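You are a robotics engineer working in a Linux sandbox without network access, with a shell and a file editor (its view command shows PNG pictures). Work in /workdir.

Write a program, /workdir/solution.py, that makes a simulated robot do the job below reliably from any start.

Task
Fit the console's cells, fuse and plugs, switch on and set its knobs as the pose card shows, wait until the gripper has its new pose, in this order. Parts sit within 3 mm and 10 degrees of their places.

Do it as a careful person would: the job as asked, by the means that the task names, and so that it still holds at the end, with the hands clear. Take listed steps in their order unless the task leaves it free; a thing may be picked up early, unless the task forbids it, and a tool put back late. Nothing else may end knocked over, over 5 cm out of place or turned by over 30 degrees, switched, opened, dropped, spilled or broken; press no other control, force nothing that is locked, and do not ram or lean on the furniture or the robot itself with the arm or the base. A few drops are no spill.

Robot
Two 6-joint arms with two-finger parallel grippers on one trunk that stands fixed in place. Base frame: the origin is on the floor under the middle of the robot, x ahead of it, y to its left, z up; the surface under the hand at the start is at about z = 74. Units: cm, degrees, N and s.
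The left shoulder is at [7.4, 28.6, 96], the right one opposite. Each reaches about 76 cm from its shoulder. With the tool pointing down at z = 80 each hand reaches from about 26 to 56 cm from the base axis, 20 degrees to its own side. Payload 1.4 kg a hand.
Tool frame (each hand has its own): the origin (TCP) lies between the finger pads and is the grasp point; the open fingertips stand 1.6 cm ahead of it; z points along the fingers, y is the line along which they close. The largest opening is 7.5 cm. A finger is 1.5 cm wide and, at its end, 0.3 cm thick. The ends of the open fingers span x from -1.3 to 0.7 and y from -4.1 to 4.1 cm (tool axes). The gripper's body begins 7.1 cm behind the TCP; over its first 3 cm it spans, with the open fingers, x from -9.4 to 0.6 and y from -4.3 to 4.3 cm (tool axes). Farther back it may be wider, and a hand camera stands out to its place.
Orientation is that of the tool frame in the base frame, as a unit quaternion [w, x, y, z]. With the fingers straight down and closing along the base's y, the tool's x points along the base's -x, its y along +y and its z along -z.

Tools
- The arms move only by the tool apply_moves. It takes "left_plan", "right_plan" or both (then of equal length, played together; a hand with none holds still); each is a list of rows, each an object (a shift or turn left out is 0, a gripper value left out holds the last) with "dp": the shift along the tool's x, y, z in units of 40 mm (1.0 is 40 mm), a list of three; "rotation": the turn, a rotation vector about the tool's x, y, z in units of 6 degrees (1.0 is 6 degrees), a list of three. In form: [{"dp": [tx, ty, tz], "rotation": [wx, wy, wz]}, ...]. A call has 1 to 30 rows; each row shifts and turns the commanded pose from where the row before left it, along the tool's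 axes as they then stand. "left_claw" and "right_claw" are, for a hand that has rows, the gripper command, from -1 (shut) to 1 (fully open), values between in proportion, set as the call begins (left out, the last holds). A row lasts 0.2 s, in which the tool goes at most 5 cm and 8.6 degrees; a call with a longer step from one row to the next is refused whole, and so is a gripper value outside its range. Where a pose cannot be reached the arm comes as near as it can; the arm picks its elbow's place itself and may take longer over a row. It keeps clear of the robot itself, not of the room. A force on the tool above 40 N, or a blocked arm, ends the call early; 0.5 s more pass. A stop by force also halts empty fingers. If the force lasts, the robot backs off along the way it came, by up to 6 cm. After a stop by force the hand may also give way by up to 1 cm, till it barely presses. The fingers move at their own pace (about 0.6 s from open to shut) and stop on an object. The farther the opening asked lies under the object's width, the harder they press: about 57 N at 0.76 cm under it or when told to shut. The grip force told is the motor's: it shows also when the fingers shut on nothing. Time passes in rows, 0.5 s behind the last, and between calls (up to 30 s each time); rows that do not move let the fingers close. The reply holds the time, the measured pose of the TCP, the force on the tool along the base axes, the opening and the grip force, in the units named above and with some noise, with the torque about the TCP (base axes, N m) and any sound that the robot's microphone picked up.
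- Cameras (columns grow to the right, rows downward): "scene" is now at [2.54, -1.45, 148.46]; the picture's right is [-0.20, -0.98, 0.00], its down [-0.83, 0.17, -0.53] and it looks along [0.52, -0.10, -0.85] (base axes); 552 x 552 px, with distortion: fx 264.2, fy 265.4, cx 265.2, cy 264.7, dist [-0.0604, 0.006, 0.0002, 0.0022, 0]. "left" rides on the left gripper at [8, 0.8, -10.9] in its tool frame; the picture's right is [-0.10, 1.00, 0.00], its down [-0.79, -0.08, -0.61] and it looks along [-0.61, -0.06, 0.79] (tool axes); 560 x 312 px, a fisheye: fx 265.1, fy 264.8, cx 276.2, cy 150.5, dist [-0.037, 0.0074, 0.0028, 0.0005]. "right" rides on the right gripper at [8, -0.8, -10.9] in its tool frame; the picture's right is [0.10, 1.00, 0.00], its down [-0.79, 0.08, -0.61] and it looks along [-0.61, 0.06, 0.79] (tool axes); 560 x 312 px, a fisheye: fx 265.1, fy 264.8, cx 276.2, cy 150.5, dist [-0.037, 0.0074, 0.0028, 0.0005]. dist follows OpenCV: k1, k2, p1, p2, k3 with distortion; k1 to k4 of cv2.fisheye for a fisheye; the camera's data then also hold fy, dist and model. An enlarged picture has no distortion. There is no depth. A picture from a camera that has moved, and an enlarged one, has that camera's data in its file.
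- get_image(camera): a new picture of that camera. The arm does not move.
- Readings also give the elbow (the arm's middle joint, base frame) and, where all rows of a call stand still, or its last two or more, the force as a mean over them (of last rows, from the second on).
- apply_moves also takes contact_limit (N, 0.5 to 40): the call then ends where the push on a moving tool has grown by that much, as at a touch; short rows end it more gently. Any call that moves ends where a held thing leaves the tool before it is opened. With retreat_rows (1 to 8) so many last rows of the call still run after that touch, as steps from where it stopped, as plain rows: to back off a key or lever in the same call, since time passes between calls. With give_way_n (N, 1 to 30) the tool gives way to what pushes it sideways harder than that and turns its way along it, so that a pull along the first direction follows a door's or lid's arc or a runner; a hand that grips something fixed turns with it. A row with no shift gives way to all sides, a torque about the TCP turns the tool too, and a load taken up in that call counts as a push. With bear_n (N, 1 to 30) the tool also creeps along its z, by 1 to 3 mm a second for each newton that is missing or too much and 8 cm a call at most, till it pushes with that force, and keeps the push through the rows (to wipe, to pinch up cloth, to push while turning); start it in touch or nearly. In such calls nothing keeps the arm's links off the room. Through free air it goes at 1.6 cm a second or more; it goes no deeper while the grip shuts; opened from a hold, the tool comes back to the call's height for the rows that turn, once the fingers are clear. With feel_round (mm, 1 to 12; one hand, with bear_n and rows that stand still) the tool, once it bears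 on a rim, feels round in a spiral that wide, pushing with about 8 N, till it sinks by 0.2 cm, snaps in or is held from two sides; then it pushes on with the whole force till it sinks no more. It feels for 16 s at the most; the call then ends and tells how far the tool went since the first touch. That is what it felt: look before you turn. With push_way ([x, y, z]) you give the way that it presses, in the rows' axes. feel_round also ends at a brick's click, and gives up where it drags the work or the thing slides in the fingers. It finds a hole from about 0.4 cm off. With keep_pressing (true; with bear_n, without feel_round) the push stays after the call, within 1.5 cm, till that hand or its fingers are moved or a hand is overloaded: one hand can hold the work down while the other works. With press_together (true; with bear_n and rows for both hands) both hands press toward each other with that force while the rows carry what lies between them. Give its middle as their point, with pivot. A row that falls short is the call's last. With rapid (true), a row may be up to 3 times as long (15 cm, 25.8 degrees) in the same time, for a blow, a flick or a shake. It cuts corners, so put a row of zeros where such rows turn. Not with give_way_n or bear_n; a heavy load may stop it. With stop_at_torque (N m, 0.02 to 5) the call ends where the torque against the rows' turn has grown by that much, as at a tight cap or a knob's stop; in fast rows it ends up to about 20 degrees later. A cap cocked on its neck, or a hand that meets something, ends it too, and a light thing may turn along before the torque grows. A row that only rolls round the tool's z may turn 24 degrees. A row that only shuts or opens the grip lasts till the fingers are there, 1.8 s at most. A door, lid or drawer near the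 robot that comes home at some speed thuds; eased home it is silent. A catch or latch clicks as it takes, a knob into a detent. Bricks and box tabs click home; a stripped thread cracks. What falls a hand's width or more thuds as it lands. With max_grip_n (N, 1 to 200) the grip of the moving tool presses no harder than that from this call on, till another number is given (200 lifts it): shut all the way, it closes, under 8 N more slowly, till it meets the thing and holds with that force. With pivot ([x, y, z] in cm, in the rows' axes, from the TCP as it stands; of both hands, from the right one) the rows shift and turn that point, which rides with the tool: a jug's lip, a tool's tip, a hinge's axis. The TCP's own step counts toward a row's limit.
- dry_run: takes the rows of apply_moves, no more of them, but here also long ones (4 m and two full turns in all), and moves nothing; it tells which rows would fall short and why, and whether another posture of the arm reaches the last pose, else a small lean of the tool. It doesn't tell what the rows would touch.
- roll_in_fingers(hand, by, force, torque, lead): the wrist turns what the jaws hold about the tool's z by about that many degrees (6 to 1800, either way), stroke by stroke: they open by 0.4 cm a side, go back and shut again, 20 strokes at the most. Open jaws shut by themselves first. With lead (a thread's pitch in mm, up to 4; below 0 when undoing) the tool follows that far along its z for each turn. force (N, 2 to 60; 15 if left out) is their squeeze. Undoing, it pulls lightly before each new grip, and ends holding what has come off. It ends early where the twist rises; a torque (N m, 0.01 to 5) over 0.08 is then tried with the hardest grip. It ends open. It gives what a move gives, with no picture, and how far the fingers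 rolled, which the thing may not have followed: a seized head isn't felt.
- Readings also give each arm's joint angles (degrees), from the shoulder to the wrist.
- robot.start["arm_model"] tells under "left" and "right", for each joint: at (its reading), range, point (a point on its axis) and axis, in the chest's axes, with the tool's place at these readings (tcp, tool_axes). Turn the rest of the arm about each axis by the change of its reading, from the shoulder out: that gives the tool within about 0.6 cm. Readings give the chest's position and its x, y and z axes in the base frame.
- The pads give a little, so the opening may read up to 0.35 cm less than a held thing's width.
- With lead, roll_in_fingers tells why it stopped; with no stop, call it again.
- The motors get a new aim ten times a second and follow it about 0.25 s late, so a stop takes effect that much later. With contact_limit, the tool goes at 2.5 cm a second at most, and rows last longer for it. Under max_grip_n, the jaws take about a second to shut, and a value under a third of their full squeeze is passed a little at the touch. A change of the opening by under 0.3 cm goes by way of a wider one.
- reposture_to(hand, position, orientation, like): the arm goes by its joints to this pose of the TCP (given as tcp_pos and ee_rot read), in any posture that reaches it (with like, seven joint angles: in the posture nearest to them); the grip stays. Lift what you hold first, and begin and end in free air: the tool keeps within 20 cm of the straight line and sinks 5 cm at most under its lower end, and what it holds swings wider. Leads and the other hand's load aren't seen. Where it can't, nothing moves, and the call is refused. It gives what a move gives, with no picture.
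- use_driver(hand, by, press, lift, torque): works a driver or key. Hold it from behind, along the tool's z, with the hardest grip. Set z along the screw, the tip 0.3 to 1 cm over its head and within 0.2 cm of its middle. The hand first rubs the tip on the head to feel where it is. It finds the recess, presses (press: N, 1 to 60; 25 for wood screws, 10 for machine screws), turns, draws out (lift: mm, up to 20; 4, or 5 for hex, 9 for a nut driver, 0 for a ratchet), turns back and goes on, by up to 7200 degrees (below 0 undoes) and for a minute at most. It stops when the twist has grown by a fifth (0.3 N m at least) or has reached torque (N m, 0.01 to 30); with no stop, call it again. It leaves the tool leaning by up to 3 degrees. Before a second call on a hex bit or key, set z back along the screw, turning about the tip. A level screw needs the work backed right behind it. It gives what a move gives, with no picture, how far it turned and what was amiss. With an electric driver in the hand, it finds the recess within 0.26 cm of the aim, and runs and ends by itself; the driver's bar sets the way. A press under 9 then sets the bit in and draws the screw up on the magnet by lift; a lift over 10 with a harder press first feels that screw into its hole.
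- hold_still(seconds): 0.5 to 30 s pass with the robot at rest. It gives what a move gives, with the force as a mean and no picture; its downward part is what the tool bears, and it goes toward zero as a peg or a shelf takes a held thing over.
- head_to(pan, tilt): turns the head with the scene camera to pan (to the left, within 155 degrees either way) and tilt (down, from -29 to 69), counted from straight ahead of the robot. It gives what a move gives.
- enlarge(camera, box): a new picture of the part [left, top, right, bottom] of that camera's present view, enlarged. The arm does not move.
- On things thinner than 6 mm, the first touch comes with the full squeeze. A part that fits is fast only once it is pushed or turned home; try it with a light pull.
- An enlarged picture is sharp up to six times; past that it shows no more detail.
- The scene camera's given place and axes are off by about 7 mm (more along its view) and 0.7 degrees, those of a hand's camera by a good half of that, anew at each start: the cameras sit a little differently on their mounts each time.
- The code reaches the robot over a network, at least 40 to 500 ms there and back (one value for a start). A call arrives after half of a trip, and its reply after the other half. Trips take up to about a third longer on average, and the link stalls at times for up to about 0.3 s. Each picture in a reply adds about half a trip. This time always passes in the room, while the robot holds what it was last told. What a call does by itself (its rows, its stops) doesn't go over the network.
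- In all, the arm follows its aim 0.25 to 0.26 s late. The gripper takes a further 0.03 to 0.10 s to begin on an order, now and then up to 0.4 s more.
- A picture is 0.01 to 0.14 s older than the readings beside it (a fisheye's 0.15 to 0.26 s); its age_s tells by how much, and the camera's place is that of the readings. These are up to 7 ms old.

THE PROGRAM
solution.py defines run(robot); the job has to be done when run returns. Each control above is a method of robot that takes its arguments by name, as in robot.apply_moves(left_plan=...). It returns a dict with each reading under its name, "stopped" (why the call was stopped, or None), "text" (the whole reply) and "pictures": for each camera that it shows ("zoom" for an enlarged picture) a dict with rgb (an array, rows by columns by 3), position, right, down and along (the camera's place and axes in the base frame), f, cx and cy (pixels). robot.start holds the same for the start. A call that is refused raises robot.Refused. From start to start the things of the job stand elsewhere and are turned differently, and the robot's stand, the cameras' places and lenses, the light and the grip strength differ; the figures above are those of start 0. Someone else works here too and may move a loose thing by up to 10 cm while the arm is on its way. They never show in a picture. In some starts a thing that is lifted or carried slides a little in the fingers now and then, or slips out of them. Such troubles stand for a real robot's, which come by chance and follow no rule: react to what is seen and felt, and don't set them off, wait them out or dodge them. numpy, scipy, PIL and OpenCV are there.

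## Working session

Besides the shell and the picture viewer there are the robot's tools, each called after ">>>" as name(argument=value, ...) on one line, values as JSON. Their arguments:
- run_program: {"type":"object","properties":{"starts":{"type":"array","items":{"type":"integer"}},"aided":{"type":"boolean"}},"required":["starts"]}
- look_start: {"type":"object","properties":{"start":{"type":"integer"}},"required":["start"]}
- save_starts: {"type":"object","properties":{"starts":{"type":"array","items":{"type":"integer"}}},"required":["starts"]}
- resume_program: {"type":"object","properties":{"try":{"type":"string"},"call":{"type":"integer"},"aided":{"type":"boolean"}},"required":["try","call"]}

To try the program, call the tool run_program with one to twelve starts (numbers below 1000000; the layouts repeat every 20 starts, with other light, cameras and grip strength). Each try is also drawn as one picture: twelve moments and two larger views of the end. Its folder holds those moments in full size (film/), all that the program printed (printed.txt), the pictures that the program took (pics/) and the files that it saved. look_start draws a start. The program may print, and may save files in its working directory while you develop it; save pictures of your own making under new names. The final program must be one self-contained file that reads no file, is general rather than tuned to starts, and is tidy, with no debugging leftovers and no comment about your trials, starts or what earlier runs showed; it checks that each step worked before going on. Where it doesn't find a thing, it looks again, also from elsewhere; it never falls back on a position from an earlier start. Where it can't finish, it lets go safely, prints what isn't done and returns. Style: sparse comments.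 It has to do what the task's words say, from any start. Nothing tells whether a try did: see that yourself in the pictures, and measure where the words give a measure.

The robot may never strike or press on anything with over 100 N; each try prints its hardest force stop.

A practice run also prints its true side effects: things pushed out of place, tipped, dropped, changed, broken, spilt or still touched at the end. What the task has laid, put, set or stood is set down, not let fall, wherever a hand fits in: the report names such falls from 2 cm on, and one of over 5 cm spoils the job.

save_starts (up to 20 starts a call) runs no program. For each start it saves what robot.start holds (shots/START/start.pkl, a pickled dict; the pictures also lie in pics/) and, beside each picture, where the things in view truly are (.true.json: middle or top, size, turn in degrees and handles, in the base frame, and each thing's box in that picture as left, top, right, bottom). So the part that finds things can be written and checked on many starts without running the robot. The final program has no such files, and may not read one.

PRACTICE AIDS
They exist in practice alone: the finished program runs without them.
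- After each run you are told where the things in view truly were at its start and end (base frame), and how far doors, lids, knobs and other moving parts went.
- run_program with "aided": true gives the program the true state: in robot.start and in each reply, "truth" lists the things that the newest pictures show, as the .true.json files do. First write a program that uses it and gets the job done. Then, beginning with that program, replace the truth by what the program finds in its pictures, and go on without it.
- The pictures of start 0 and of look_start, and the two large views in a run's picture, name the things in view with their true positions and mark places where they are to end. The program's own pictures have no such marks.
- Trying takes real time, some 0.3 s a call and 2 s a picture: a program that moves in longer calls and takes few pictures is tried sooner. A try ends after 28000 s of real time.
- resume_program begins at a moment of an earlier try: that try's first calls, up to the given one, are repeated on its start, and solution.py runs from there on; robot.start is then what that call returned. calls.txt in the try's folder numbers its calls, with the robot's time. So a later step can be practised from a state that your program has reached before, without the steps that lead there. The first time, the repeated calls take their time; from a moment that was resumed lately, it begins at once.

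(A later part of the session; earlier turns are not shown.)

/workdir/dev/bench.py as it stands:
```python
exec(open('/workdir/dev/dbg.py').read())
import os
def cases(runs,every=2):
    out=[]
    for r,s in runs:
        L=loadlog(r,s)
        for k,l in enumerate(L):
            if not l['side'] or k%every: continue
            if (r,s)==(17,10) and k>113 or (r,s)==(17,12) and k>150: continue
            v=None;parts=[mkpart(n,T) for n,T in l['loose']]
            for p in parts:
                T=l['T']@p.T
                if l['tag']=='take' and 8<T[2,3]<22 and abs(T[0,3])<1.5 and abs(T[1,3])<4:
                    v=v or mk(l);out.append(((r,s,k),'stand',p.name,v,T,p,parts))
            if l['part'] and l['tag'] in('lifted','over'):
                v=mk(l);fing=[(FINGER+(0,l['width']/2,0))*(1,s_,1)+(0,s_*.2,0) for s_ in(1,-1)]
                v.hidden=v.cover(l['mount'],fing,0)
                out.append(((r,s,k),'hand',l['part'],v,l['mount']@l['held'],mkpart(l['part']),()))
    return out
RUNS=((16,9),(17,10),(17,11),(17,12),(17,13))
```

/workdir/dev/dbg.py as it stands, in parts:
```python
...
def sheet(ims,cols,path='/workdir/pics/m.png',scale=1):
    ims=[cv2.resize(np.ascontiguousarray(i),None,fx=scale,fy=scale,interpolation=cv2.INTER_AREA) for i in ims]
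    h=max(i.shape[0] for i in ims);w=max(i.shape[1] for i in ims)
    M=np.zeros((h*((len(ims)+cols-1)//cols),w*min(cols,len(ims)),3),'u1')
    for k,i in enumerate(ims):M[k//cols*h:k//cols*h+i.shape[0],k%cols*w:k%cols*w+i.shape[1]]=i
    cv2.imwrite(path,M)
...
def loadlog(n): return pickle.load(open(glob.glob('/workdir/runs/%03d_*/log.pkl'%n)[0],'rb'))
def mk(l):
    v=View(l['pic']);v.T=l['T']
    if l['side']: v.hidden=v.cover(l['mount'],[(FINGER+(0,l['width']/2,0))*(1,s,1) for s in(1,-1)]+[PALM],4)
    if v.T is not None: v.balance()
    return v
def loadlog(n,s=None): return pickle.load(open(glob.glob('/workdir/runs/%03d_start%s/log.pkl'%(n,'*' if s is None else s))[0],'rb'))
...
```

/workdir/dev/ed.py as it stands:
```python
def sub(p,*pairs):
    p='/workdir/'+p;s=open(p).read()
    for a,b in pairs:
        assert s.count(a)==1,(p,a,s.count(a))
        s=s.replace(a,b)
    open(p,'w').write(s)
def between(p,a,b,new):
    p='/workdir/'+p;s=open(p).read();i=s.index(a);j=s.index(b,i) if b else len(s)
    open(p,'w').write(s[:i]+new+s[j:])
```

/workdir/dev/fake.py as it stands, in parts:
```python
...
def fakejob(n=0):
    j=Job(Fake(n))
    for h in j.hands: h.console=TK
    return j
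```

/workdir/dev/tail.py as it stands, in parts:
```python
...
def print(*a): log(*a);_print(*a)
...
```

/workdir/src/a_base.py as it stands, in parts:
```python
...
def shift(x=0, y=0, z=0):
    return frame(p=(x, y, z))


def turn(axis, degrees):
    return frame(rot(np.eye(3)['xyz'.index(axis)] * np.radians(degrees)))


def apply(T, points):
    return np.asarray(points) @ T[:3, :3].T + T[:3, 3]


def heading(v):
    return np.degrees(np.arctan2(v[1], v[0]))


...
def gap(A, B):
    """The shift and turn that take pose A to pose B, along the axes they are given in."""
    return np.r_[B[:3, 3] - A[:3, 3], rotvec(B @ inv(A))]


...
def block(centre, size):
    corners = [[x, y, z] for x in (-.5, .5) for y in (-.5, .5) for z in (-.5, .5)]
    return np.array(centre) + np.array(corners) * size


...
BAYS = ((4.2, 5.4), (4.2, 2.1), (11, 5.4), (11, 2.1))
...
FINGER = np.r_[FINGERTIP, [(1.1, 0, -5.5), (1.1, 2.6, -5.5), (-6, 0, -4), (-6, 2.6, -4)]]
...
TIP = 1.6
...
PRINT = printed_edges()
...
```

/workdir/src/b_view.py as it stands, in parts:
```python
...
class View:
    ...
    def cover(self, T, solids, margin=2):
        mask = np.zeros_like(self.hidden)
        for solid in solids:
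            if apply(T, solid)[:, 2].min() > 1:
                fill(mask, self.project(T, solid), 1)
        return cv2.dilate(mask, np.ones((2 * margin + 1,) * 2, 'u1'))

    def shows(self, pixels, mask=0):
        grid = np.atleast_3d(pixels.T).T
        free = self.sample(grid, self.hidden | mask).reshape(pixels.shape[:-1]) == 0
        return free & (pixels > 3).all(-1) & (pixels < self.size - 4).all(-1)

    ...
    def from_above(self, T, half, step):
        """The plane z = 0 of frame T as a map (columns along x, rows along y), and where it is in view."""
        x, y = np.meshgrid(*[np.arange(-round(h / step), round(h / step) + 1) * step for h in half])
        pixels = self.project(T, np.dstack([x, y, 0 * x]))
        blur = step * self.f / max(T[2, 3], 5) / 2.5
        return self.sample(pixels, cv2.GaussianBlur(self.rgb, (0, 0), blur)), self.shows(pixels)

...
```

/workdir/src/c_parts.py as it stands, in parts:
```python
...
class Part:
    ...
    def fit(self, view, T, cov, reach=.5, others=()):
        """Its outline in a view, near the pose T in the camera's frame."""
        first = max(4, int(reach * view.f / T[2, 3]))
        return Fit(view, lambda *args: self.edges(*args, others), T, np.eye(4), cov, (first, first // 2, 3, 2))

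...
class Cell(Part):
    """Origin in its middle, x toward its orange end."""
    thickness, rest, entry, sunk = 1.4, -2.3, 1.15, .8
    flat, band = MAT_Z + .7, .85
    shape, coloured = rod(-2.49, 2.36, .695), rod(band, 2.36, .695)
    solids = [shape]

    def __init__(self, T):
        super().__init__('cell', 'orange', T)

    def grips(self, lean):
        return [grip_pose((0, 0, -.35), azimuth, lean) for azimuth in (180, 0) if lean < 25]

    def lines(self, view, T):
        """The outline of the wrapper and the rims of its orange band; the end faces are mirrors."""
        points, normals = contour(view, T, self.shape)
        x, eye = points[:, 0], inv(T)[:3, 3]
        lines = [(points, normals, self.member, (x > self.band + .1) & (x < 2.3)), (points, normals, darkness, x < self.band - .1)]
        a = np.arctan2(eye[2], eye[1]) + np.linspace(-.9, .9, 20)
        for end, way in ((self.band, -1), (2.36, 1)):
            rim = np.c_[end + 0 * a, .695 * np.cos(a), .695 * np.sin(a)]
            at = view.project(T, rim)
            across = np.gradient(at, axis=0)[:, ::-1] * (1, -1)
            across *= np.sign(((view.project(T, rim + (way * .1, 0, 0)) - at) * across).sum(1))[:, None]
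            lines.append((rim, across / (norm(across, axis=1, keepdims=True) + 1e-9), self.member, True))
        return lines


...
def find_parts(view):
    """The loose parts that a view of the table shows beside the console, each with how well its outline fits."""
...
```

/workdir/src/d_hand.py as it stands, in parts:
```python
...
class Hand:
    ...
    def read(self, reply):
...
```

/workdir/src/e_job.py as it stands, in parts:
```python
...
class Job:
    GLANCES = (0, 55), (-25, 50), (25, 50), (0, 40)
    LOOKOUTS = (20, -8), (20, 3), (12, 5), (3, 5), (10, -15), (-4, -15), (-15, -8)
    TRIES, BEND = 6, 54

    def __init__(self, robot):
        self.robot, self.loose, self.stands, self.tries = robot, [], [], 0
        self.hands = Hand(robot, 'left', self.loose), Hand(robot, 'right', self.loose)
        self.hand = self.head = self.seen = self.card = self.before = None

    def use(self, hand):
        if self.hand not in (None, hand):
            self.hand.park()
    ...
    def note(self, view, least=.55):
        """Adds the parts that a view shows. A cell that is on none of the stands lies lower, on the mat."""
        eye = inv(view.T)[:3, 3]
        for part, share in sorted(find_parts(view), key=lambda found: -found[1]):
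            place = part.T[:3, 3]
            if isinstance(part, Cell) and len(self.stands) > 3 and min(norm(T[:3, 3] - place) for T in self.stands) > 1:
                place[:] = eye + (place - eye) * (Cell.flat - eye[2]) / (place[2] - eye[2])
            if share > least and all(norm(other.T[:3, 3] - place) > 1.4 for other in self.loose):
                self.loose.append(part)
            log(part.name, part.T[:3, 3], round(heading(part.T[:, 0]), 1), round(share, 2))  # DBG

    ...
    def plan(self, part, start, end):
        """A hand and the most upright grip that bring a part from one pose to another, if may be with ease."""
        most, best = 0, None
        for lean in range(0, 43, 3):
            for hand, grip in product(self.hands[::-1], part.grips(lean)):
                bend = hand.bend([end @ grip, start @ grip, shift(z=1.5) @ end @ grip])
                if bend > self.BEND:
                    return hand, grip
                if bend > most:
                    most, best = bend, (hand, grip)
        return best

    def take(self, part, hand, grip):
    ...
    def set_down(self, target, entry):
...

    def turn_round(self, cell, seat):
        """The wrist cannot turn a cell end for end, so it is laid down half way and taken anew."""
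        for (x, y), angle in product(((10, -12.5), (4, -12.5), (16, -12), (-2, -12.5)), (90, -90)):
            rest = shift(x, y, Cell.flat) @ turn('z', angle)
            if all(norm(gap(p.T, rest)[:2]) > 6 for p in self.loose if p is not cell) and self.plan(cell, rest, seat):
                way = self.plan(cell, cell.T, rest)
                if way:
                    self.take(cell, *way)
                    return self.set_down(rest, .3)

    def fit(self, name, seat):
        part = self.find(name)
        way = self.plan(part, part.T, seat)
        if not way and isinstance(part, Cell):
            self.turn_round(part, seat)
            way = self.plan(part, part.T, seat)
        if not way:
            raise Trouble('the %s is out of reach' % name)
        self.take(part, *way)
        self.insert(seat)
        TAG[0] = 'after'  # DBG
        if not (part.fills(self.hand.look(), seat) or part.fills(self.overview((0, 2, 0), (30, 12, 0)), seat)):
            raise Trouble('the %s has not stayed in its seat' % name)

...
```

View /workdir/pics/m.png

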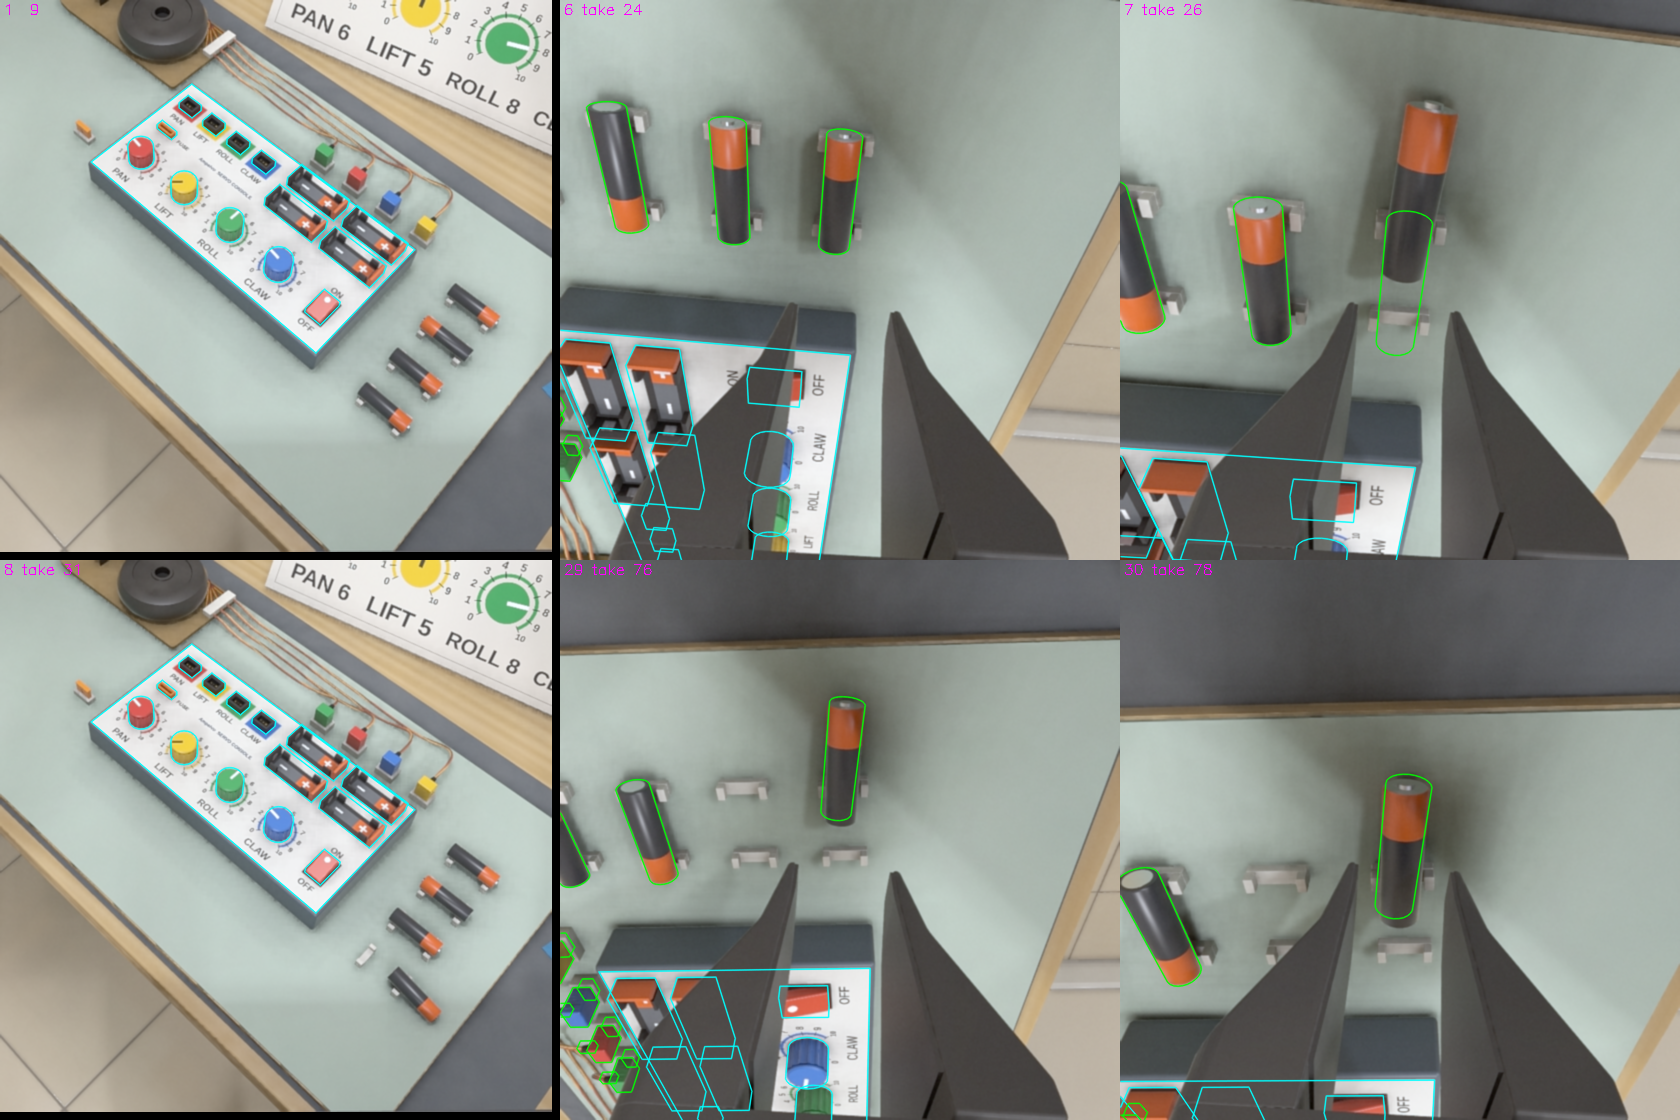

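View /workdir/pics/m2.png

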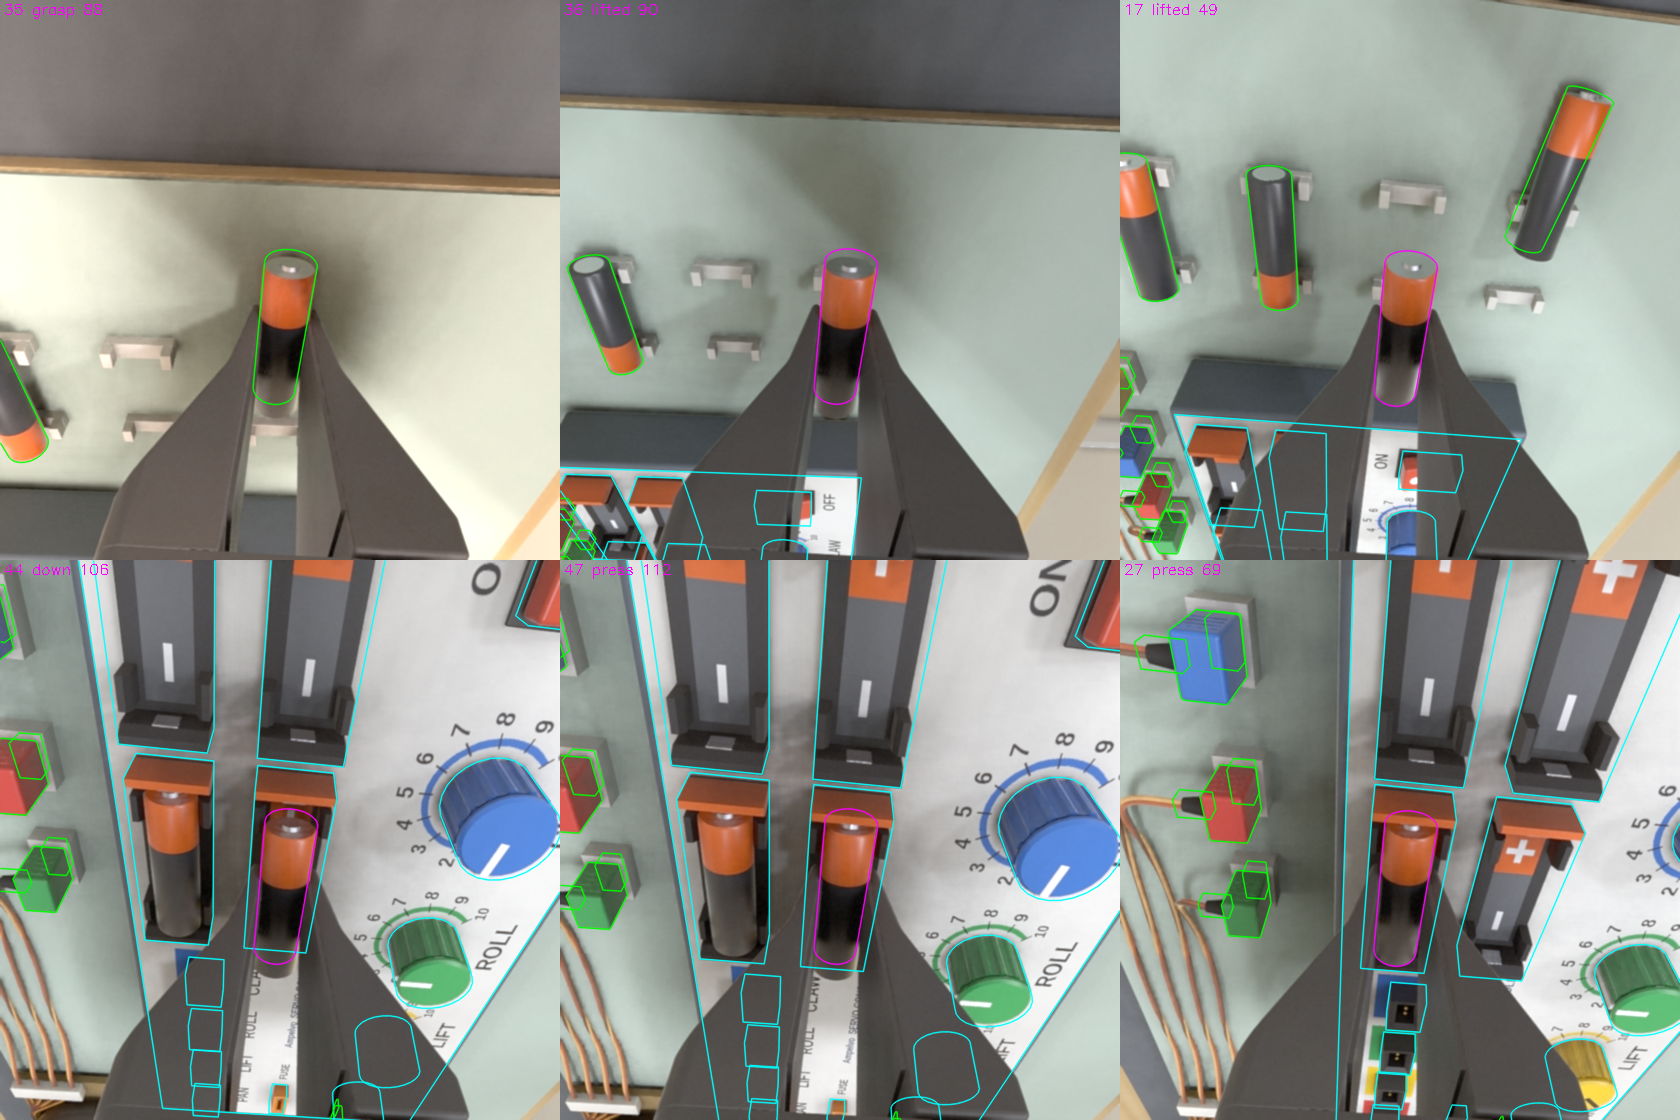

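```bash
cd /workdir; grep -n "^cell\|== take\|Trying" runs/020_start29/log.txt | cut -c1-120; sed -n 1277,1291p runs/020_start29/log.txt | cut -c1-160; sed -n 23,28p runs/020_start29/calls.txt | cut -c1-300; cat dev/slide.py; cat dev/stats.py; cat dev/build.sh; cat dev/fake.py
```

```text
9:cell [21.5   7.57 -2.3 ] -0.2 0.92
10:cell [21.49 -1.43 -2.3 ] -0.1 0.89
11:cell [21.44  3.06 -2.3 ] -180.0 0.88
12:cell [21.5  -5.93 -2.3 ] -0.0 0.88
15:== take cell right lean 6
17:Trying again: the cell is not where it was
23:cell [21.5   7.57 -2.3 ] -0.3 0.92
24:cell [21.44  3.06 -2.3 ] -179.9 0.89
25:cell [21.49 -1.44 -2.3 ] 0.1 0.87
26:cell [24.73 -5.94 -2.7 ] -7.1 0.76
27:== take cell right lean 6
70:== take cell right lean 6
271:Trying again: the cell does not go to its place
296:cell [21.5   7.57 -2.3 ] -0.2 0.93
297:cell [21.44  3.06 -2.3 ] -179.8 0.86
298:cell [24.43 -5.9  -2.7 ] -2.8 0.81
299:== take cell right lean 6
335:== take cell right lean 0
512:Trying again: the cell does not go to its place
556:cell [21.44  3.06 -2.3 ] -179.8 0.86
557:cell [24.42 -5.86 -2.7 ] -2.7 0.82
558:== take cell right lean 0
596:== take cell right lean 0
627:== take cell right lean 0
803:Trying again: the cell does not go to its place
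832:cell [24.38 -5.84 -2.7 ] -2.9 0.79
833:== take cell right lean 0
1010:Trying again: the cell does not go to its place
1063:cell [24.24 -5.79 -2.7 ] -2.2 0.79
1064:== take cell right lean 0
1243:Trying again: the cell does not go to its place
1276:cell [24.2  -5.77 -2.7 ] -1.9 0.82
1277:== take cell right lean 0
1290:Trying again: the cell was not gripped
1296:cell [24.21 -5.77 -2.7 ] -1.9 0.82
1297:== take cell right lean 0
1482:Trying again: the cell does not go to its place
1511:cell [24.01 -5.73 -2.7 ] -2.0 0.79
1512:== take cell right lean 0
== take cell right lean 0
    nofit
    recheck cell 33 139 121 138 [-0.12 -0.13  0.    0.    0.    4.23]
  guide [-0.19 -0.1  -2.44] [0.27 0.18 4.55] 1
    nudge [ 1.22  2.32  1.05 -3.56  0.36 -3.32] err [-0.09 -0.08  0.78 -0.48 -0.18 -0.28] F [ 0.42 -0.14  0.8 ]
    recheck cell 123 137 121 137 [0.01 0.   0.   0.   0.   0.09]
  guide [-0.19  0.04 -0.74] [0.12 0.46 0.08] 1
    nudge [ 0.   -0.    1.07 -2.29  0.    0.  ] err [-0.15 -0.13  0.11  0.09 -0.13 -0.14] F [-0.92  0.36  0.2 ]
    recheck cell 111 137 110 137 [ 0.    0.   -0.    0.   -0.   -0.03]
  guide [-0.09  0.02 -0.36] [-0.04 -0.6   0.09] 1
    nudge [ 0.    1.34 -0.72  0.    0.    0.  ] err [ 0.14 -0.17  0.07  0.06  0.06  0.24] F [ 1.7  -0.01  0.3 ]
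    recheck cell 115 137 115 137 [-0.03  0.    0.    0.   -0.    0.  ]
  guide [-0.02  0.01 -0.06] [ 0.04 -0.05  0.16] 1
Trying again: the cell was not gripped
red plug [ 5.17 10.81 -3.3 ] 1.5 1.0
23 49.1 s apply_moves
24 49.5 s enlarge
25 51.6 s apply_moves
26 52.0 s enlarge
27 54.2 s apply_moves
28 55.5 s apply_moves
exec(open('/workdir/dev/bench.py').read())
def handview(l):
    v=mk(l);v.hidden=v.cover(l['mount'],[(FINGER+(0,l['width']/2,0))*(1,s_,1)+(0,s_*.2,0) for s_ in(1,-1)],0);return v
def cross(p,v,T,tol=2.5):
    P,n,x,t=p.edges(v,T,5);r=((x-v.project(T,P))*n).sum(1);up=n[:,1]<-.7;dn=n[:,1]>.7
    return '%d(%.1f),%d(%.1f)'%((np.abs(r[up])<tol).sum(),np.median(r[up]) if up.any() else 99,(np.abs(r[dn])<tol).sum(),np.median(r[dn]) if dn.any() else 99)
def scan(r,s):
    L=loadlog(r,s)
    for k,l in enumerate(L):
        if l['tag']!='grasp' or k+1==len(L) or not L[k+1]['part']: continue
        p=mkpart(L[k+1]['part']);held=L[k+1]['held'];T=l['mount']@held
        j=k+1;out=[]
        while j<len(L) and L[j]['part'] and L[j]['tag'] in('lifted','over'):
            out.append(cross(p,handview(L[j]),T));j+=1
        print(s,k,p.name[:6].ljust(6),cross(p,handview(l),T),'|',' '.join(out[:2]+out[-3:]))
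if __name__=='__main__':
    for a in sys.argv[1:]: scan(*map(int,a.split(':')))
import sys,re,glob,numpy as np
for d in sorted(sum([glob.glob('/workdir/runs/%s*/'%a) for a in sys.argv[1:]],[])):
    L=open(d+'log.txt').read().split('\n');runs=[];n=0;none=0;sl=[]
    for l in L:
        if l.startswith('  guide'): n+=1;none+=l.endswith('None')
        elif not l.startswith('    ') and n: runs.append(n);n=0
    P=[l.split()[1] for l in L if l.startswith('  press') and l.split()[1].isdigit()]
    print(d.split('/')[-2],'guides',len(runs),'max',sorted(runs)[-4:],'nofit',none,'press18',P.count('18'),'press6',P.count('6'),'blocked',sum('blocked' in l for l in L),'retry',sum('Trying' in l for l in L),'after',min([float(l.split()[1]) for l in L if l.startswith('after')] or [9]))
#!/bin/sh
# no argument: the final program; else a debug build with dev/$1.py appended
cd /workdir
if [ -n "$1" ]; then cat src/[a-y]_*.py dev/tail.py dev/$1.py > solution.py; else cat src/[a-y]_*.py | grep -v '# DBG$' > solution.py; fi
python3 -m py_compile solution.py
exec(open('/workdir/dev/dbg.py').read())
class Fake:
    Refused=KeyError
    def __init__(s,n): s.start=pickle.load(open('/workdir/shots/%d/start.pkl'%n,'rb'))
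def fakejob(n=0):
    j=Job(Fake(n))
    for h in j.hands: h.console=TK
    return j
```

```bash
cd /workdir; cat > /tmp/a.py <<'E'
exec(open('/workdir/dev/dbg.py').read())
L=loadlog(20,29)
ims=[]
for i in (29,36):
  v=mk(L[i])
  for z in (-3.0,):
    rgb,seen=v.from_above(v.T@shift(21.5,-1.43,z),(4,3),.01)
    im=(255*np.clip(rgb*.9,0,1)**.7).astype('u1')[...,::-1].copy()
    for x in np.arange(-4,4.1,.5): cv2.line(im,(int(x*100+400),0),(int(x*100+400),600),(0,0,255) if x==0 else (255,255,0),1)
    for y in np.arange(-3,3.1,.5): cv2.line(im,(0,int(y*100+300)),(800,int(y*100+300)),(0,0,255) if y==0 else (255,255,0),1)
    ims.append(im)
sheet(ims,2)
E
python3 /tmp/a.py
```

```text
(no output)
```

View /workdir/pics/m.png

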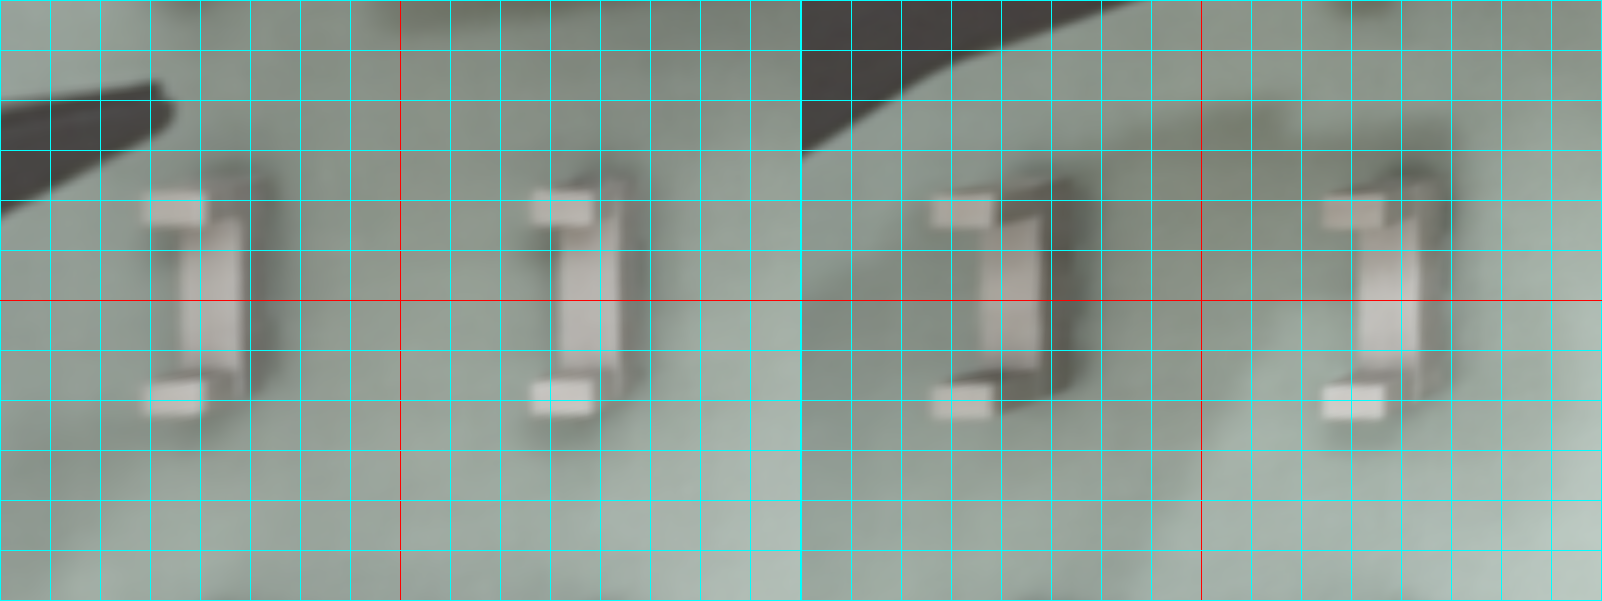

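```bash
cd /workdir; cat > /tmp/a.py <<'E'
exec(open('/workdir/dev/dbg.py').read())
def log(*a): pass
FREE=np.diag([.4,.4,.3,2e-4,.15,.2])**2
HELD=np.diag([.5,.003,.3,2e-4,.15,2e-4])**2
def handview(l):
    v=mk(l);v.hidden=v.cover(l['mount'],[(FINGER+(0,l['width']/2,0))*(1,s_,1)+(0,s_*.2,0) for s_ in(1,-1)],0);return v
def job(rs):
    L=loadlog(*rs);out=[]
    for k,l in enumerate(L[:330]):
        if l['tag']!='grasp' or k+1==len(L) or L[k+1]['part']!='cell': continue
        j=k-1
        while L[j-1]['tag']=='take' and L[j-1]['side']: j-=1
        tcp=(inv(l['T'])@l['mount'])[:3,3]
        T0=min((T for n,T in l['loose'] if n=='cell'),key=lambda T:norm(T[:3,3]-tcp))
        s='%s k%d z%.1f |'%(rs,k,T0[2,3])
        for i in (j,j+1,j+2,k-1):
            v=mk(L[i]);c=Cell(T0)
            f=c.fit(v,v.T@T0,FREE,.8);f=c.fit(v,f.T,FREE,.2);T=inv(v.T)@f.T
            s+=' %5.2f %5.1f %.2f,'%(T[2,3],np.degrees(np.arcsin(T[2,0])),f.share)
        s+=' | held'
        for i in (k+1,k+3):
            v=handview(L[i]);T0=L[i]['mount']@L[i]['held'];f=c.fit(v,T0,HELD,.8)
            s+=' %5.2f %5.2f %5.1f %.2f,'%(f.x[0],f.x[2],-np.degrees(f.x[4]),f.share)
        out.append(s)
    return out
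from multiprocessing import Pool
with Pool(4) as p:
    for o in p.map(job,[(20,29),(20,28),(20,30),(20,31),(18,14),(18,17),(19,20),(20,21)]): print('\n'.join(o))
E
nproc; time python3 /tmp/a.py
```

```text
2
(20, 29) k16 z-2.3 | -2.81  -3.2 0.80, -2.77  -3.0 0.73, -2.49  -1.1 0.71, -2.14   0.9 0.60, | held  0.05  0.06  -0.5 0.55,  0.11  0.10   0.3 0.55,
(20, 29) k35 z-2.7 | -2.70  -9.0 0.70, -3.12 -12.0 0.82, -2.39  -6.1 0.73, -3.15 -21.9 0.61, | held -0.20  0.16  -7.3 0.65, -0.21  0.18  -7.9 0.57,
(20, 29) k151 z-2.3 | -2.60  -2.4 0.83, -2.40  -0.9 0.73, -2.89  -3.5 0.76, -2.37  -0.7 0.67, | held  0.02  0.05  -0.5 0.56,  0.08  0.07   0.5 0.64,
(20, 29) k170 z-2.7 | -2.64  -9.4 0.71, -2.63  -8.6 0.72, -2.63  -8.1 0.72, -2.52  -7.1 0.74, | held -0.25  0.04  -8.4 0.62, -0.23 -0.02  -5.6 0.51,
(20, 29) k283 z-2.3 | -2.31  -3.3 0.66, -2.39  -2.8 0.76, -2.50  -2.1 0.70, -2.06  -3.8 0.73, | held -0.09  0.14  -2.7 0.71, -0.04  0.07  -2.5 0.77,
(20, 29) k298 z-2.7 | -2.56  -4.1 0.98, -2.55  -2.6 0.99, -2.57  -2.3 0.93, -2.52  -1.7 0.88, | held  0.30  0.44   0.3 0.67,  0.26  0.39  -0.1 0.60,
(20, 29) k315 z-2.7 | -2.70  -9.6 0.70, -2.85 -11.0 0.86, -2.96 -11.2 0.81, -2.53  -7.9 0.71, | held -0.20  0.10  -8.5 0.62, -0.20  0.10  -8.3 0.54,
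(20, 28) k11 z-2.3 | -2.32  -0.2 0.72, -2.21   0.6 0.68, -2.12   1.3 0.65, -2.00   2.1 0.65, | held -0.34  0.06  -9.5 0.40, -0.08 -0.05  -0.4 0.53,
(20, 28) k30 z-2.3 | -2.56  -1.8 0.72, -3.02  -4.1 0.78, -2.26   0.3 0.71, -2.10   1.0 0.60, | held -0.35  0.04  -9.7 0.37, -0.06 -0.08  -0.3 0.58,
(20, 28) k49 z-2.3 | -2.35  -0.3 0.75, -2.24   0.5 0.72, -2.48  -1.2 0.64, -2.12   1.2 0.65, | held -0.07 -0.06  -0.7 0.55, -0.38 -0.25  -8.6 0.43,
(20, 28) k66 z-2.3 | -3.05   0.4 0.71, -2.84  -0.4 0.77, -2.64  -1.1 0.75, -2.48  -2.1 0.64, | held  0.03  0.02  -2.3 0.60,  0.06 -0.02  -1.8 0.59,
(20, 28) k80 z-2.7 | -2.77  -3.8 0.99, -2.42  -1.4 0.96, -2.40  -0.8 0.83, -2.43  -0.4 0.85, | held  0.19  0.28  -0.1 0.70,  0.15  0.28  -1.3 0.54,
(20, 30) k11 z-2.3 | -2.44  -0.8 0.73, -3.04  -4.5 0.74, -2.23   0.4 0.72, -2.10   1.4 0.67, | held  0.00  0.26   0.6 0.47,  0.01 -0.00   0.4 0.48,
(20, 30) k28 z-2.3 | -2.37  -0.3 0.71, -2.89  -3.7 0.70, -3.10  -5.1 0.57, -2.24   0.3 0.63, | held  0.01  0.05  -0.3 0.54,  0.03  0.04   0.4 0.63,
(20, 30) k45 z-2.3 | -2.56  -1.8 0.74, -2.41  -0.8 0.72, -2.69  -2.9 0.68, -2.12   0.7 0.65, | held  0.11  0.20   0.0 0.54,  0.08  0.16  -0.2 0.55,
(20, 30) k62 z-2.3 | -3.04  -0.2 0.67, -2.58  -1.9 0.71, -2.45  -2.4 0.73, -2.29  -1.6 0.66, | held -0.02  0.05  -2.0 0.64, -0.10  0.14  -1.8 0.80,
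(20, 30) k77 z-2.7 | -3.35  -3.1 0.97, -3.10  -1.4 0.94, -3.06  -1.2 0.94, -3.02  -0.8 0.79, | held  0.11  0.13   2.3 0.67,  0.09  0.11   2.3 0.61,
(20, 31) k11 z-2.3 | -2.88  -3.8 0.77, -2.39  -0.7 0.72, -2.21   0.8 0.73, -2.16   1.2 0.67, | held -0.11 -0.08  -1.3 0.57, -0.05 -0.02  -0.9 0.57,
(20, 31) k28 z-2.3 | -2.68  -2.4 0.78, -2.25   0.3 0.75, -3.04  -4.7 0.69, -2.76  -2.6 0.62, | held -0.08 -0.08  -1.1 0.57, -0.04 -0.06  -0.2 0.63,
(20, 31) k46 z-2.3 | -2.26   0.1 0.76, -2.71  -2.8 0.82, -2.62  -2.2 0.75, -2.09   1.4 0.74, | held  0.01  0.01  -0.6 0.58, -0.04 -0.05  -1.3 0.57,
(20, 31) k63 z-2.3 | -2.74  -1.5 0.72, -2.70  -1.4 0.68, -2.54  -1.8 0.78, -2.23  -2.8 0.72, | held -0.01  0.07  -2.4 0.63,  0.07 -0.02  -1.9 0.64,
(20, 31) k77 z-2.7 | -2.71  -4.6 0.99, -2.60  -3.2 0.99, -2.54  -2.4 0.87, -2.52  -2.1 0.86, | held  0.13  0.23  -1.4 0.71,  0.14  0.24  -1.3 0.61,
(18, 14) k11 z-2.3 | -2.54  -1.9 0.78, -2.44  -1.1 0.77, -2.29   0.1 0.76, -2.20   0.8 0.76, | held -0.05 -0.04   0.2 0.57, -0.13 -0.05  -2.4 0.54,
(18, 14) k34 z-2.3 | -2.72  -3.3 0.80, -2.30  -0.2 0.76, -2.64  -2.6 0.71, -2.26   0.3 0.74, | held -0.06 -0.06  -1.1 0.59,  0.01  0.01   0.2 0.63,
(18, 14) k53 z-2.3 | -2.53  -1.9 0.83, -2.41  -1.0 0.75, -2.35  -0.6 0.76, -2.20   0.3 0.71, | held  0.06  0.10  -0.2 0.56, -0.04  0.00  -1.6 0.47,
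(18, 14) k71 z-2.3 | -2.57  -2.3 0.68, -2.43  -2.5 0.74, -2.40  -2.6 0.77, -2.15  -2.8 0.80, | held -0.01  0.10  -1.3 0.64,  0.02  0.05  -0.8 0.78,
(18, 14) k84 z-2.3 | -2.68  -5.0 0.99, -2.53  -3.7 0.97, -2.63  -4.5 0.96, -2.53  -3.9 0.84, | held -0.10 -0.13  -0.4 0.69, -0.20 -0.21  -2.2 0.51,
(18, 17) k11 z-2.3 | -2.57  -2.3 0.79, -2.78  -3.6 0.76, -3.04  -5.3 0.80, -2.80  -3.4 0.75, | held -0.13 -0.14  -1.9 0.58, -0.31 -0.16  -8.9 0.51,
(18, 17) k35 z-2.3 | -2.50  -1.8 0.79, -2.90  -4.4 0.78, -2.93  -4.4 0.78, -2.95  -4.4 0.74, | held -0.06 -0.06  -1.0 0.57, -0.04 -0.06  -0.3 0.65,
(18, 17) k55 z-2.3 | -2.53  -1.7 0.86, -2.78  -3.4 0.75, -2.91  -4.3 0.76, -2.67  -2.5 0.70, | held  0.01  0.00  -0.5 0.60, -0.24 -0.18  -6.1 0.52,
(18, 17) k73 z-2.3 | -3.04   0.1 0.69, -2.68  -1.5 0.71, -2.59  -1.8 0.70, -2.42  -2.4 0.68, | held -0.10  0.15  -2.2 0.72,  0.04 -0.01  -2.3 0.65,
(18, 17) k86 z-2.7 | -2.65  -3.5 0.99, -2.56  -2.1 0.96, -2.60  -2.0 0.91, -2.64  -1.8 0.84, | held  0.12  0.19  -0.9 0.73, -0.00  0.07  -2.6 0.59,
(19, 20) k11 z-2.3 | -2.83  -3.2 0.78, -2.96  -3.8 0.78, -2.86  -3.0 0.76, -2.23   0.5 0.74, | held -0.16  0.03  -0.4 0.53, -0.01  0.16   0.6 0.55,
(19, 20) k29 z-2.3 | -2.65  -2.3 0.78, -2.20   0.4 0.74, -2.70  -2.4 0.68, -2.23   0.3 0.71, | held  0.02  0.03  -0.7 0.51,  0.08  0.07   0.3 0.66,
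(19, 20) k47 z-2.3 | -2.59  -2.5 0.84, -2.57  -2.2 0.80, -2.86  -3.8 0.78, -2.77  -3.0 0.78, | held  0.06  0.13   0.3 0.57,  0.01  0.07  -0.3 0.58,
(19, 20) k64 z-2.3 | -3.21   0.6 0.67, -2.55  -2.1 0.73, -2.49  -2.2 0.75, -2.25  -3.2 0.72, | held -0.09  0.18  -2.5 0.71, -0.06  0.14  -2.3 0.78,
(19, 20) k77 z-2.7 | -3.22  -4.4 0.99, -3.01  -2.9 1.00, -3.00  -2.8 0.99, -2.98  -2.6 0.94, | held -0.05 -0.05  -0.9 0.76, -0.04 -0.04  -0.7 0.59,
(20, 21) k13 z-2.3 | -2.66  -2.2 0.75, -2.24   0.4 0.75, -2.28   0.3 0.72, -2.08   1.6 0.72, | held -0.19  0.27 -10.5 0.35,  0.04  0.03   0.3 0.59,
(20, 21) k31 z-2.3 | -2.42  -0.9 0.73, -2.24   0.3 0.71, -2.33  -0.0 0.74, -2.20   0.8 0.71, | held -0.09 -0.07  -1.2 0.54, -0.05 -0.07  -0.2 0.64,
(20, 21) k48 z-2.3 | -2.40  -0.8 0.78, -2.30  -0.2 0.73, -2.32  -0.4 0.75, -2.11   1.1 0.75, | held  0.06  0.11   0.1 0.56,  0.03  0.08  -0.4 0.56,
(20, 21) k66 z-2.3 | -3.15   0.7 0.68, -2.50  -2.2 0.73, -2.52  -2.1 0.80, -2.34  -2.7 0.73, | held -0.07  0.12  -2.8 0.58, -0.08  0.12  -2.3 0.66,
(20, 21) k80 z-2.7 | -3.22  -4.2 0.99, -3.01  -2.5 1.00, -2.88  -1.6 0.91, -2.86  -1.6 0.86, | held  0.03  0.07   0.2 0.70, -0.01  0.02  -0.3 0.60,
real	0m10.235s
user	0m15.001s
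sys	0m3.405s
```

```bash
cd /workdir; cat > /tmp/e.py <<'E'
exec(open('/workdir/dev/ed.py').read())
sub('/workdir/src/e_job.py',
('''        """Adds the parts that a view shows. A cell that is on none of the stands lies lower, on the mat."""
        eye = inv(view.T)[:3, 3]
        for part, share in sorted(find_parts(view), key=lambda found: -found[1]):
            place = part.T[:3, 3]
            if isinstance(part, Cell) and len(self.stands) > 3 and min(norm(T[:3, 3] - place) for T in self.stands) > 1:
                place[:] = eye + (place - eye) * (Cell.flat - eye[2]) / (place[2] - eye[2])
''','''        """Adds the parts that a view shows. A cell that is on none of the stands lies lower, and maybe askew."""
        eye = inv(view.T)[:3, 3]
        for part, share in sorted(find_parts(view), key=lambda found: -found[1]):
            place = part.T[:3, 3]
            if isinstance(part, Cell) and len(self.stands) > 3 and min(norm(T[:3, 3] - place) for T in self.stands) > .7:
                place[:] = eye + (place - eye) * (Cell.flat - eye[2]) / (place[2] - eye[2])
                part.astray = True
'''),
('''"""A hand and the most upright grip that bring a part from one pose to another, if may be with ease."""''',
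 '''"""A hand and a grip that bring a part from start to end: the most upright one that keeps the elbow well bent."""'''),
('''    def turn_round(self, cell, seat):
        """The wrist cannot turn a cell end for end, so it is laid down half way and taken anew."""
        for (x, y), angle in product(((10, -12.5), (4, -12.5), (16, -12), (-2, -12.5)), (90, -90)):
            rest = shift(x, y, Cell.flat) @ turn('z', angle)
            if all(norm(gap(p.T, rest)[:2]) > 6 for p in self.loose if p is not cell) and self.plan(cell, rest, seat):
                way = self.plan(cell, cell.T, rest)
                if way:
                    self.take(cell, *way)
                    return self.set_down(rest, .3)
''','''    def roomiest(self, cell):
        """The spot along a cell at which the fingers keep clearest of the console and the stands' posts."""
        x, y, z = apply(inv(cell.T), np.concatenate([PRINT[0]] + [apply(T, Cell.posts) for T in self.stands])).T
        return shift(min((0, .7, -.7, 1.3, -1.3), key=lambda a: np.maximum(1.15 + z - abs(x - a), 0) @ (abs(y) < 2.2)))

    def lay_flat(self, cell, seat):
        """Lays a cell on the free mat, to take it anew: that levels it, and gives a quarter of a turn end for end."""
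        spot = self.roomiest(cell)
        for (x, y), angle in product(self.FREE_MAT, (90, -90, 0)):
            rest = shift(x, y, Cell.flat) @ turn('z', angle)
            if all(norm(gap(p.T, rest)[:2]) > 6 for p in self.loose if p is not cell) and self.plan(cell, rest, seat):
                way = self.plan(cell, cell.T @ spot, rest @ spot)
                if way:
                    self.take(cell, way[0], spot @ way[1])
                    return self.set_down(rest, .3)
'''),
('''        if not way and isinstance(part, Cell):
            self.turn_round(part, seat)
''','''        if isinstance(part, Cell) and (not way or part.astray or self.tries > 1):
            self.lay_flat(part, seat)
'''),
('''    TRIES, BEND = 6, 54
''','''    FREE_MAT = (10, -12.5), (4, -12.5), (16, -12), (-2, -12.5)
    TRIES, BEND = 6, 54
'''))
sub('/workdir/src/c_parts.py',
('''    solids = [shape]

    def __init__(self, T):
        super().__init__('cell', 'orange', T)
''','''    solids, posts = [shape], block((0, 0, -.2), (3.8, 1.9, 0))

    def __init__(self, T):
        super().__init__('cell', 'orange', T)
        self.astray = False
'''))
E
python3 /tmp/e.py; cat > /tmp/a.py <<'E'
exec(open('/workdir/dev/fake.py').read())
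j=fakejob(0)
j.stands=[shift(21.5,y,-2.3)@turn('z',a) for y,a in((-5.93,0),(-1.43,0),(3.06,180),(7.57,0))]
seat=shift(*BAYS[1],.85)
j.take=lambda c,h,g:print('   take',h.side,'grip at',apply(g,(0,0,TIP)),'lean',round(np.degrees(np.arccos(min(1,-g[2,2])))),end=' ')
j.set_down=lambda r,e:print('rest',r[:3,3],round(heading(r[:,0])),end=' ')
for x,y,a in [(24.4,-5.9,0),(23.5,-5.9,0),(22.6,-5.9,0),(25.5,-5.9,0),(18.5,-5.9,0),(17.3,-1.4,0),(31.5,-5.9,0),(31.5,7.6,0),(28,3,180),(21.5,-14,30),(21.5,15,-20),(10,-12.5,90),(12,-17,140),(0,-11,-130),(10,16,0)]:
    c=Cell(shift(x,y,-2.7)@turn('z',a));t=time.time();print((x,y,a),end=' ');j.lay_flat(c,seat);print('%.1fs'%(time.time()-t))
E
python3 /tmp/a.py
```

```text
(24.4, -5.9, 0) Traceback (most recent call last):
  File "/tmp/e.py", line 2, in <module>
    sub('/workdir/src/e_job.py',
    ~~~^^^^^^^^^^^^^^^^^^^^^^^^^
    ('''        """Adds the parts that a view shows. A cell that is on none of the stands lies lower, on the mat."""
    ^^^^^^^^^^^^^^^^^^^^^^^^^^^^^^^^^^^^^^^^^^^^^^^^^^^^^^^^^^^^^^^^^^^^^^^^^^^^^^^^^^^^^^^^^^^^^^^^^^^^^^^^^^^^^^^^
    ...<47 lines>...
        TRIES, BEND = 6, 54
        ^^^^^^^^^^^^^^^^^^^
    '''))
    ^^^^^
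  File "<string>", line 2, in sub
FileNotFoundError: [Errno 2] No such file or directory: '/workdir//workdir/src/e_job.py'
Traceback (most recent call last):
  File "/tmp/a.py", line 8, in <module>
    c=Cell(shift(x,y,-2.7)@turn('z',a));t=time.time();print((x,y,a),end=' ');j.lay_flat(c,seat);print('%.1fs'%(time.time()-t))
                                                                             ^^^^^^^^^^
AttributeError: 'Job' object has no attribute 'lay_flat'
```

```bash
cd /workdir; python3 dev/stats.py 020; cat dev/tail.py dev/full.py; grep -c "heard" runs/020_start28/log.txt; cat runs/02*/log.txt runs/019*/log.txt runs/018*/log.txt | grep -o "heard: [a-z ,]*" | sort | uniq -c
```

```text
020_start21 guides 28 max [5, 5, 5, 6] nofit 0 press18 0 press6 9 blocked 5 retry 0 after 9
020_start23 guides 29 max [5, 5, 5, 6] nofit 0 press18 1 press6 10 blocked 2 retry 0 after 9
020_start24 guides 28 max [4, 5, 5, 6] nofit 0 press18 0 press6 9 blocked 1 retry 0 after 9
020_start25 guides 29 max [5, 5, 6, 6] nofit 0 press18 2 press6 10 blocked 4 retry 0 after 9
020_start28 guides 29 max [5, 5, 5, 6] nofit 0 press18 2 press6 10 blocked 4 retry 0 after 9
020_start29 guides 78 max [5, 6, 6, 6] nofit 0 press18 43 press6 57 blocked 0 retry 8 after 9
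020_start30 guides 28 max [5, 5, 5, 5] nofit 0 press18 0 press6 9 blocked 2 retry 0 after 9
020_start31 guides 28 max [5, 5, 5, 6] nofit 0 press18 5 press6 9 blocked 5 retry 0 after 9


# ======== debug tail
import pickle
np.set_printoptions(precision=2,suppress=True,linewidth=170)
LOG=[]
class Spy:
    def __init__(s,robot): s._r=robot;s.start=robot.start;s.Refused=robot.Refused;s.n=0;s.t=0;s.pics=[]
    def __getattr__(s,name):
        f=getattr(s._r,name)
        def call(**kw):
            r=f(**kw);s.n+=1;s.t=r.get('time',s.t)
            if name=='enlarge': s.pics.append(r['pictures']['zoom'])
            else:
                odd=[l for l in r['text'].split('\n') if not l.startswith(('time','left','right','chest','head','stops so'))]
                if odd or r['stopped']: log('   >> call',s.n,name,r['stopped'] or '',odd)
            return r
        return call
def dump(name='log.pkl'): pickle.dump(LOG,open(name,'wb'));open('log.txt','w').write('\n'.join(LINES)+'\n')
LINES=[]
def log(*a): LINES.append(' '.join(map(str,a)))
_print=print
def print(*a): log(*a);_print(*a)
TAG=['']
def keep(hand,view):
    LOG.append(dict(tag=TAG[0],n=SPY[0].n,pic=SPY[0].pics.pop(),T=view.T,side=hand and hand.side,mount=hand and hand.mount,width=hand and hand.width,pose=hand and hand.pose,reading=hand and hand.reading,command=hand and hand.command,held=hand and hand.held,part=hand and hand.part and hand.part.name,loose=hand and [(p.name,p.T) for p in hand.landmarks]))
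SPY=[None]
def spied(main):
    def run(robot):
        SPY[0]=Spy(robot)
        try: main(SPY[0])
        finally: dump()
    return run
run=spied(run)
10
     16 heard: click
      1 heard: pop
    179 heard: snap
```

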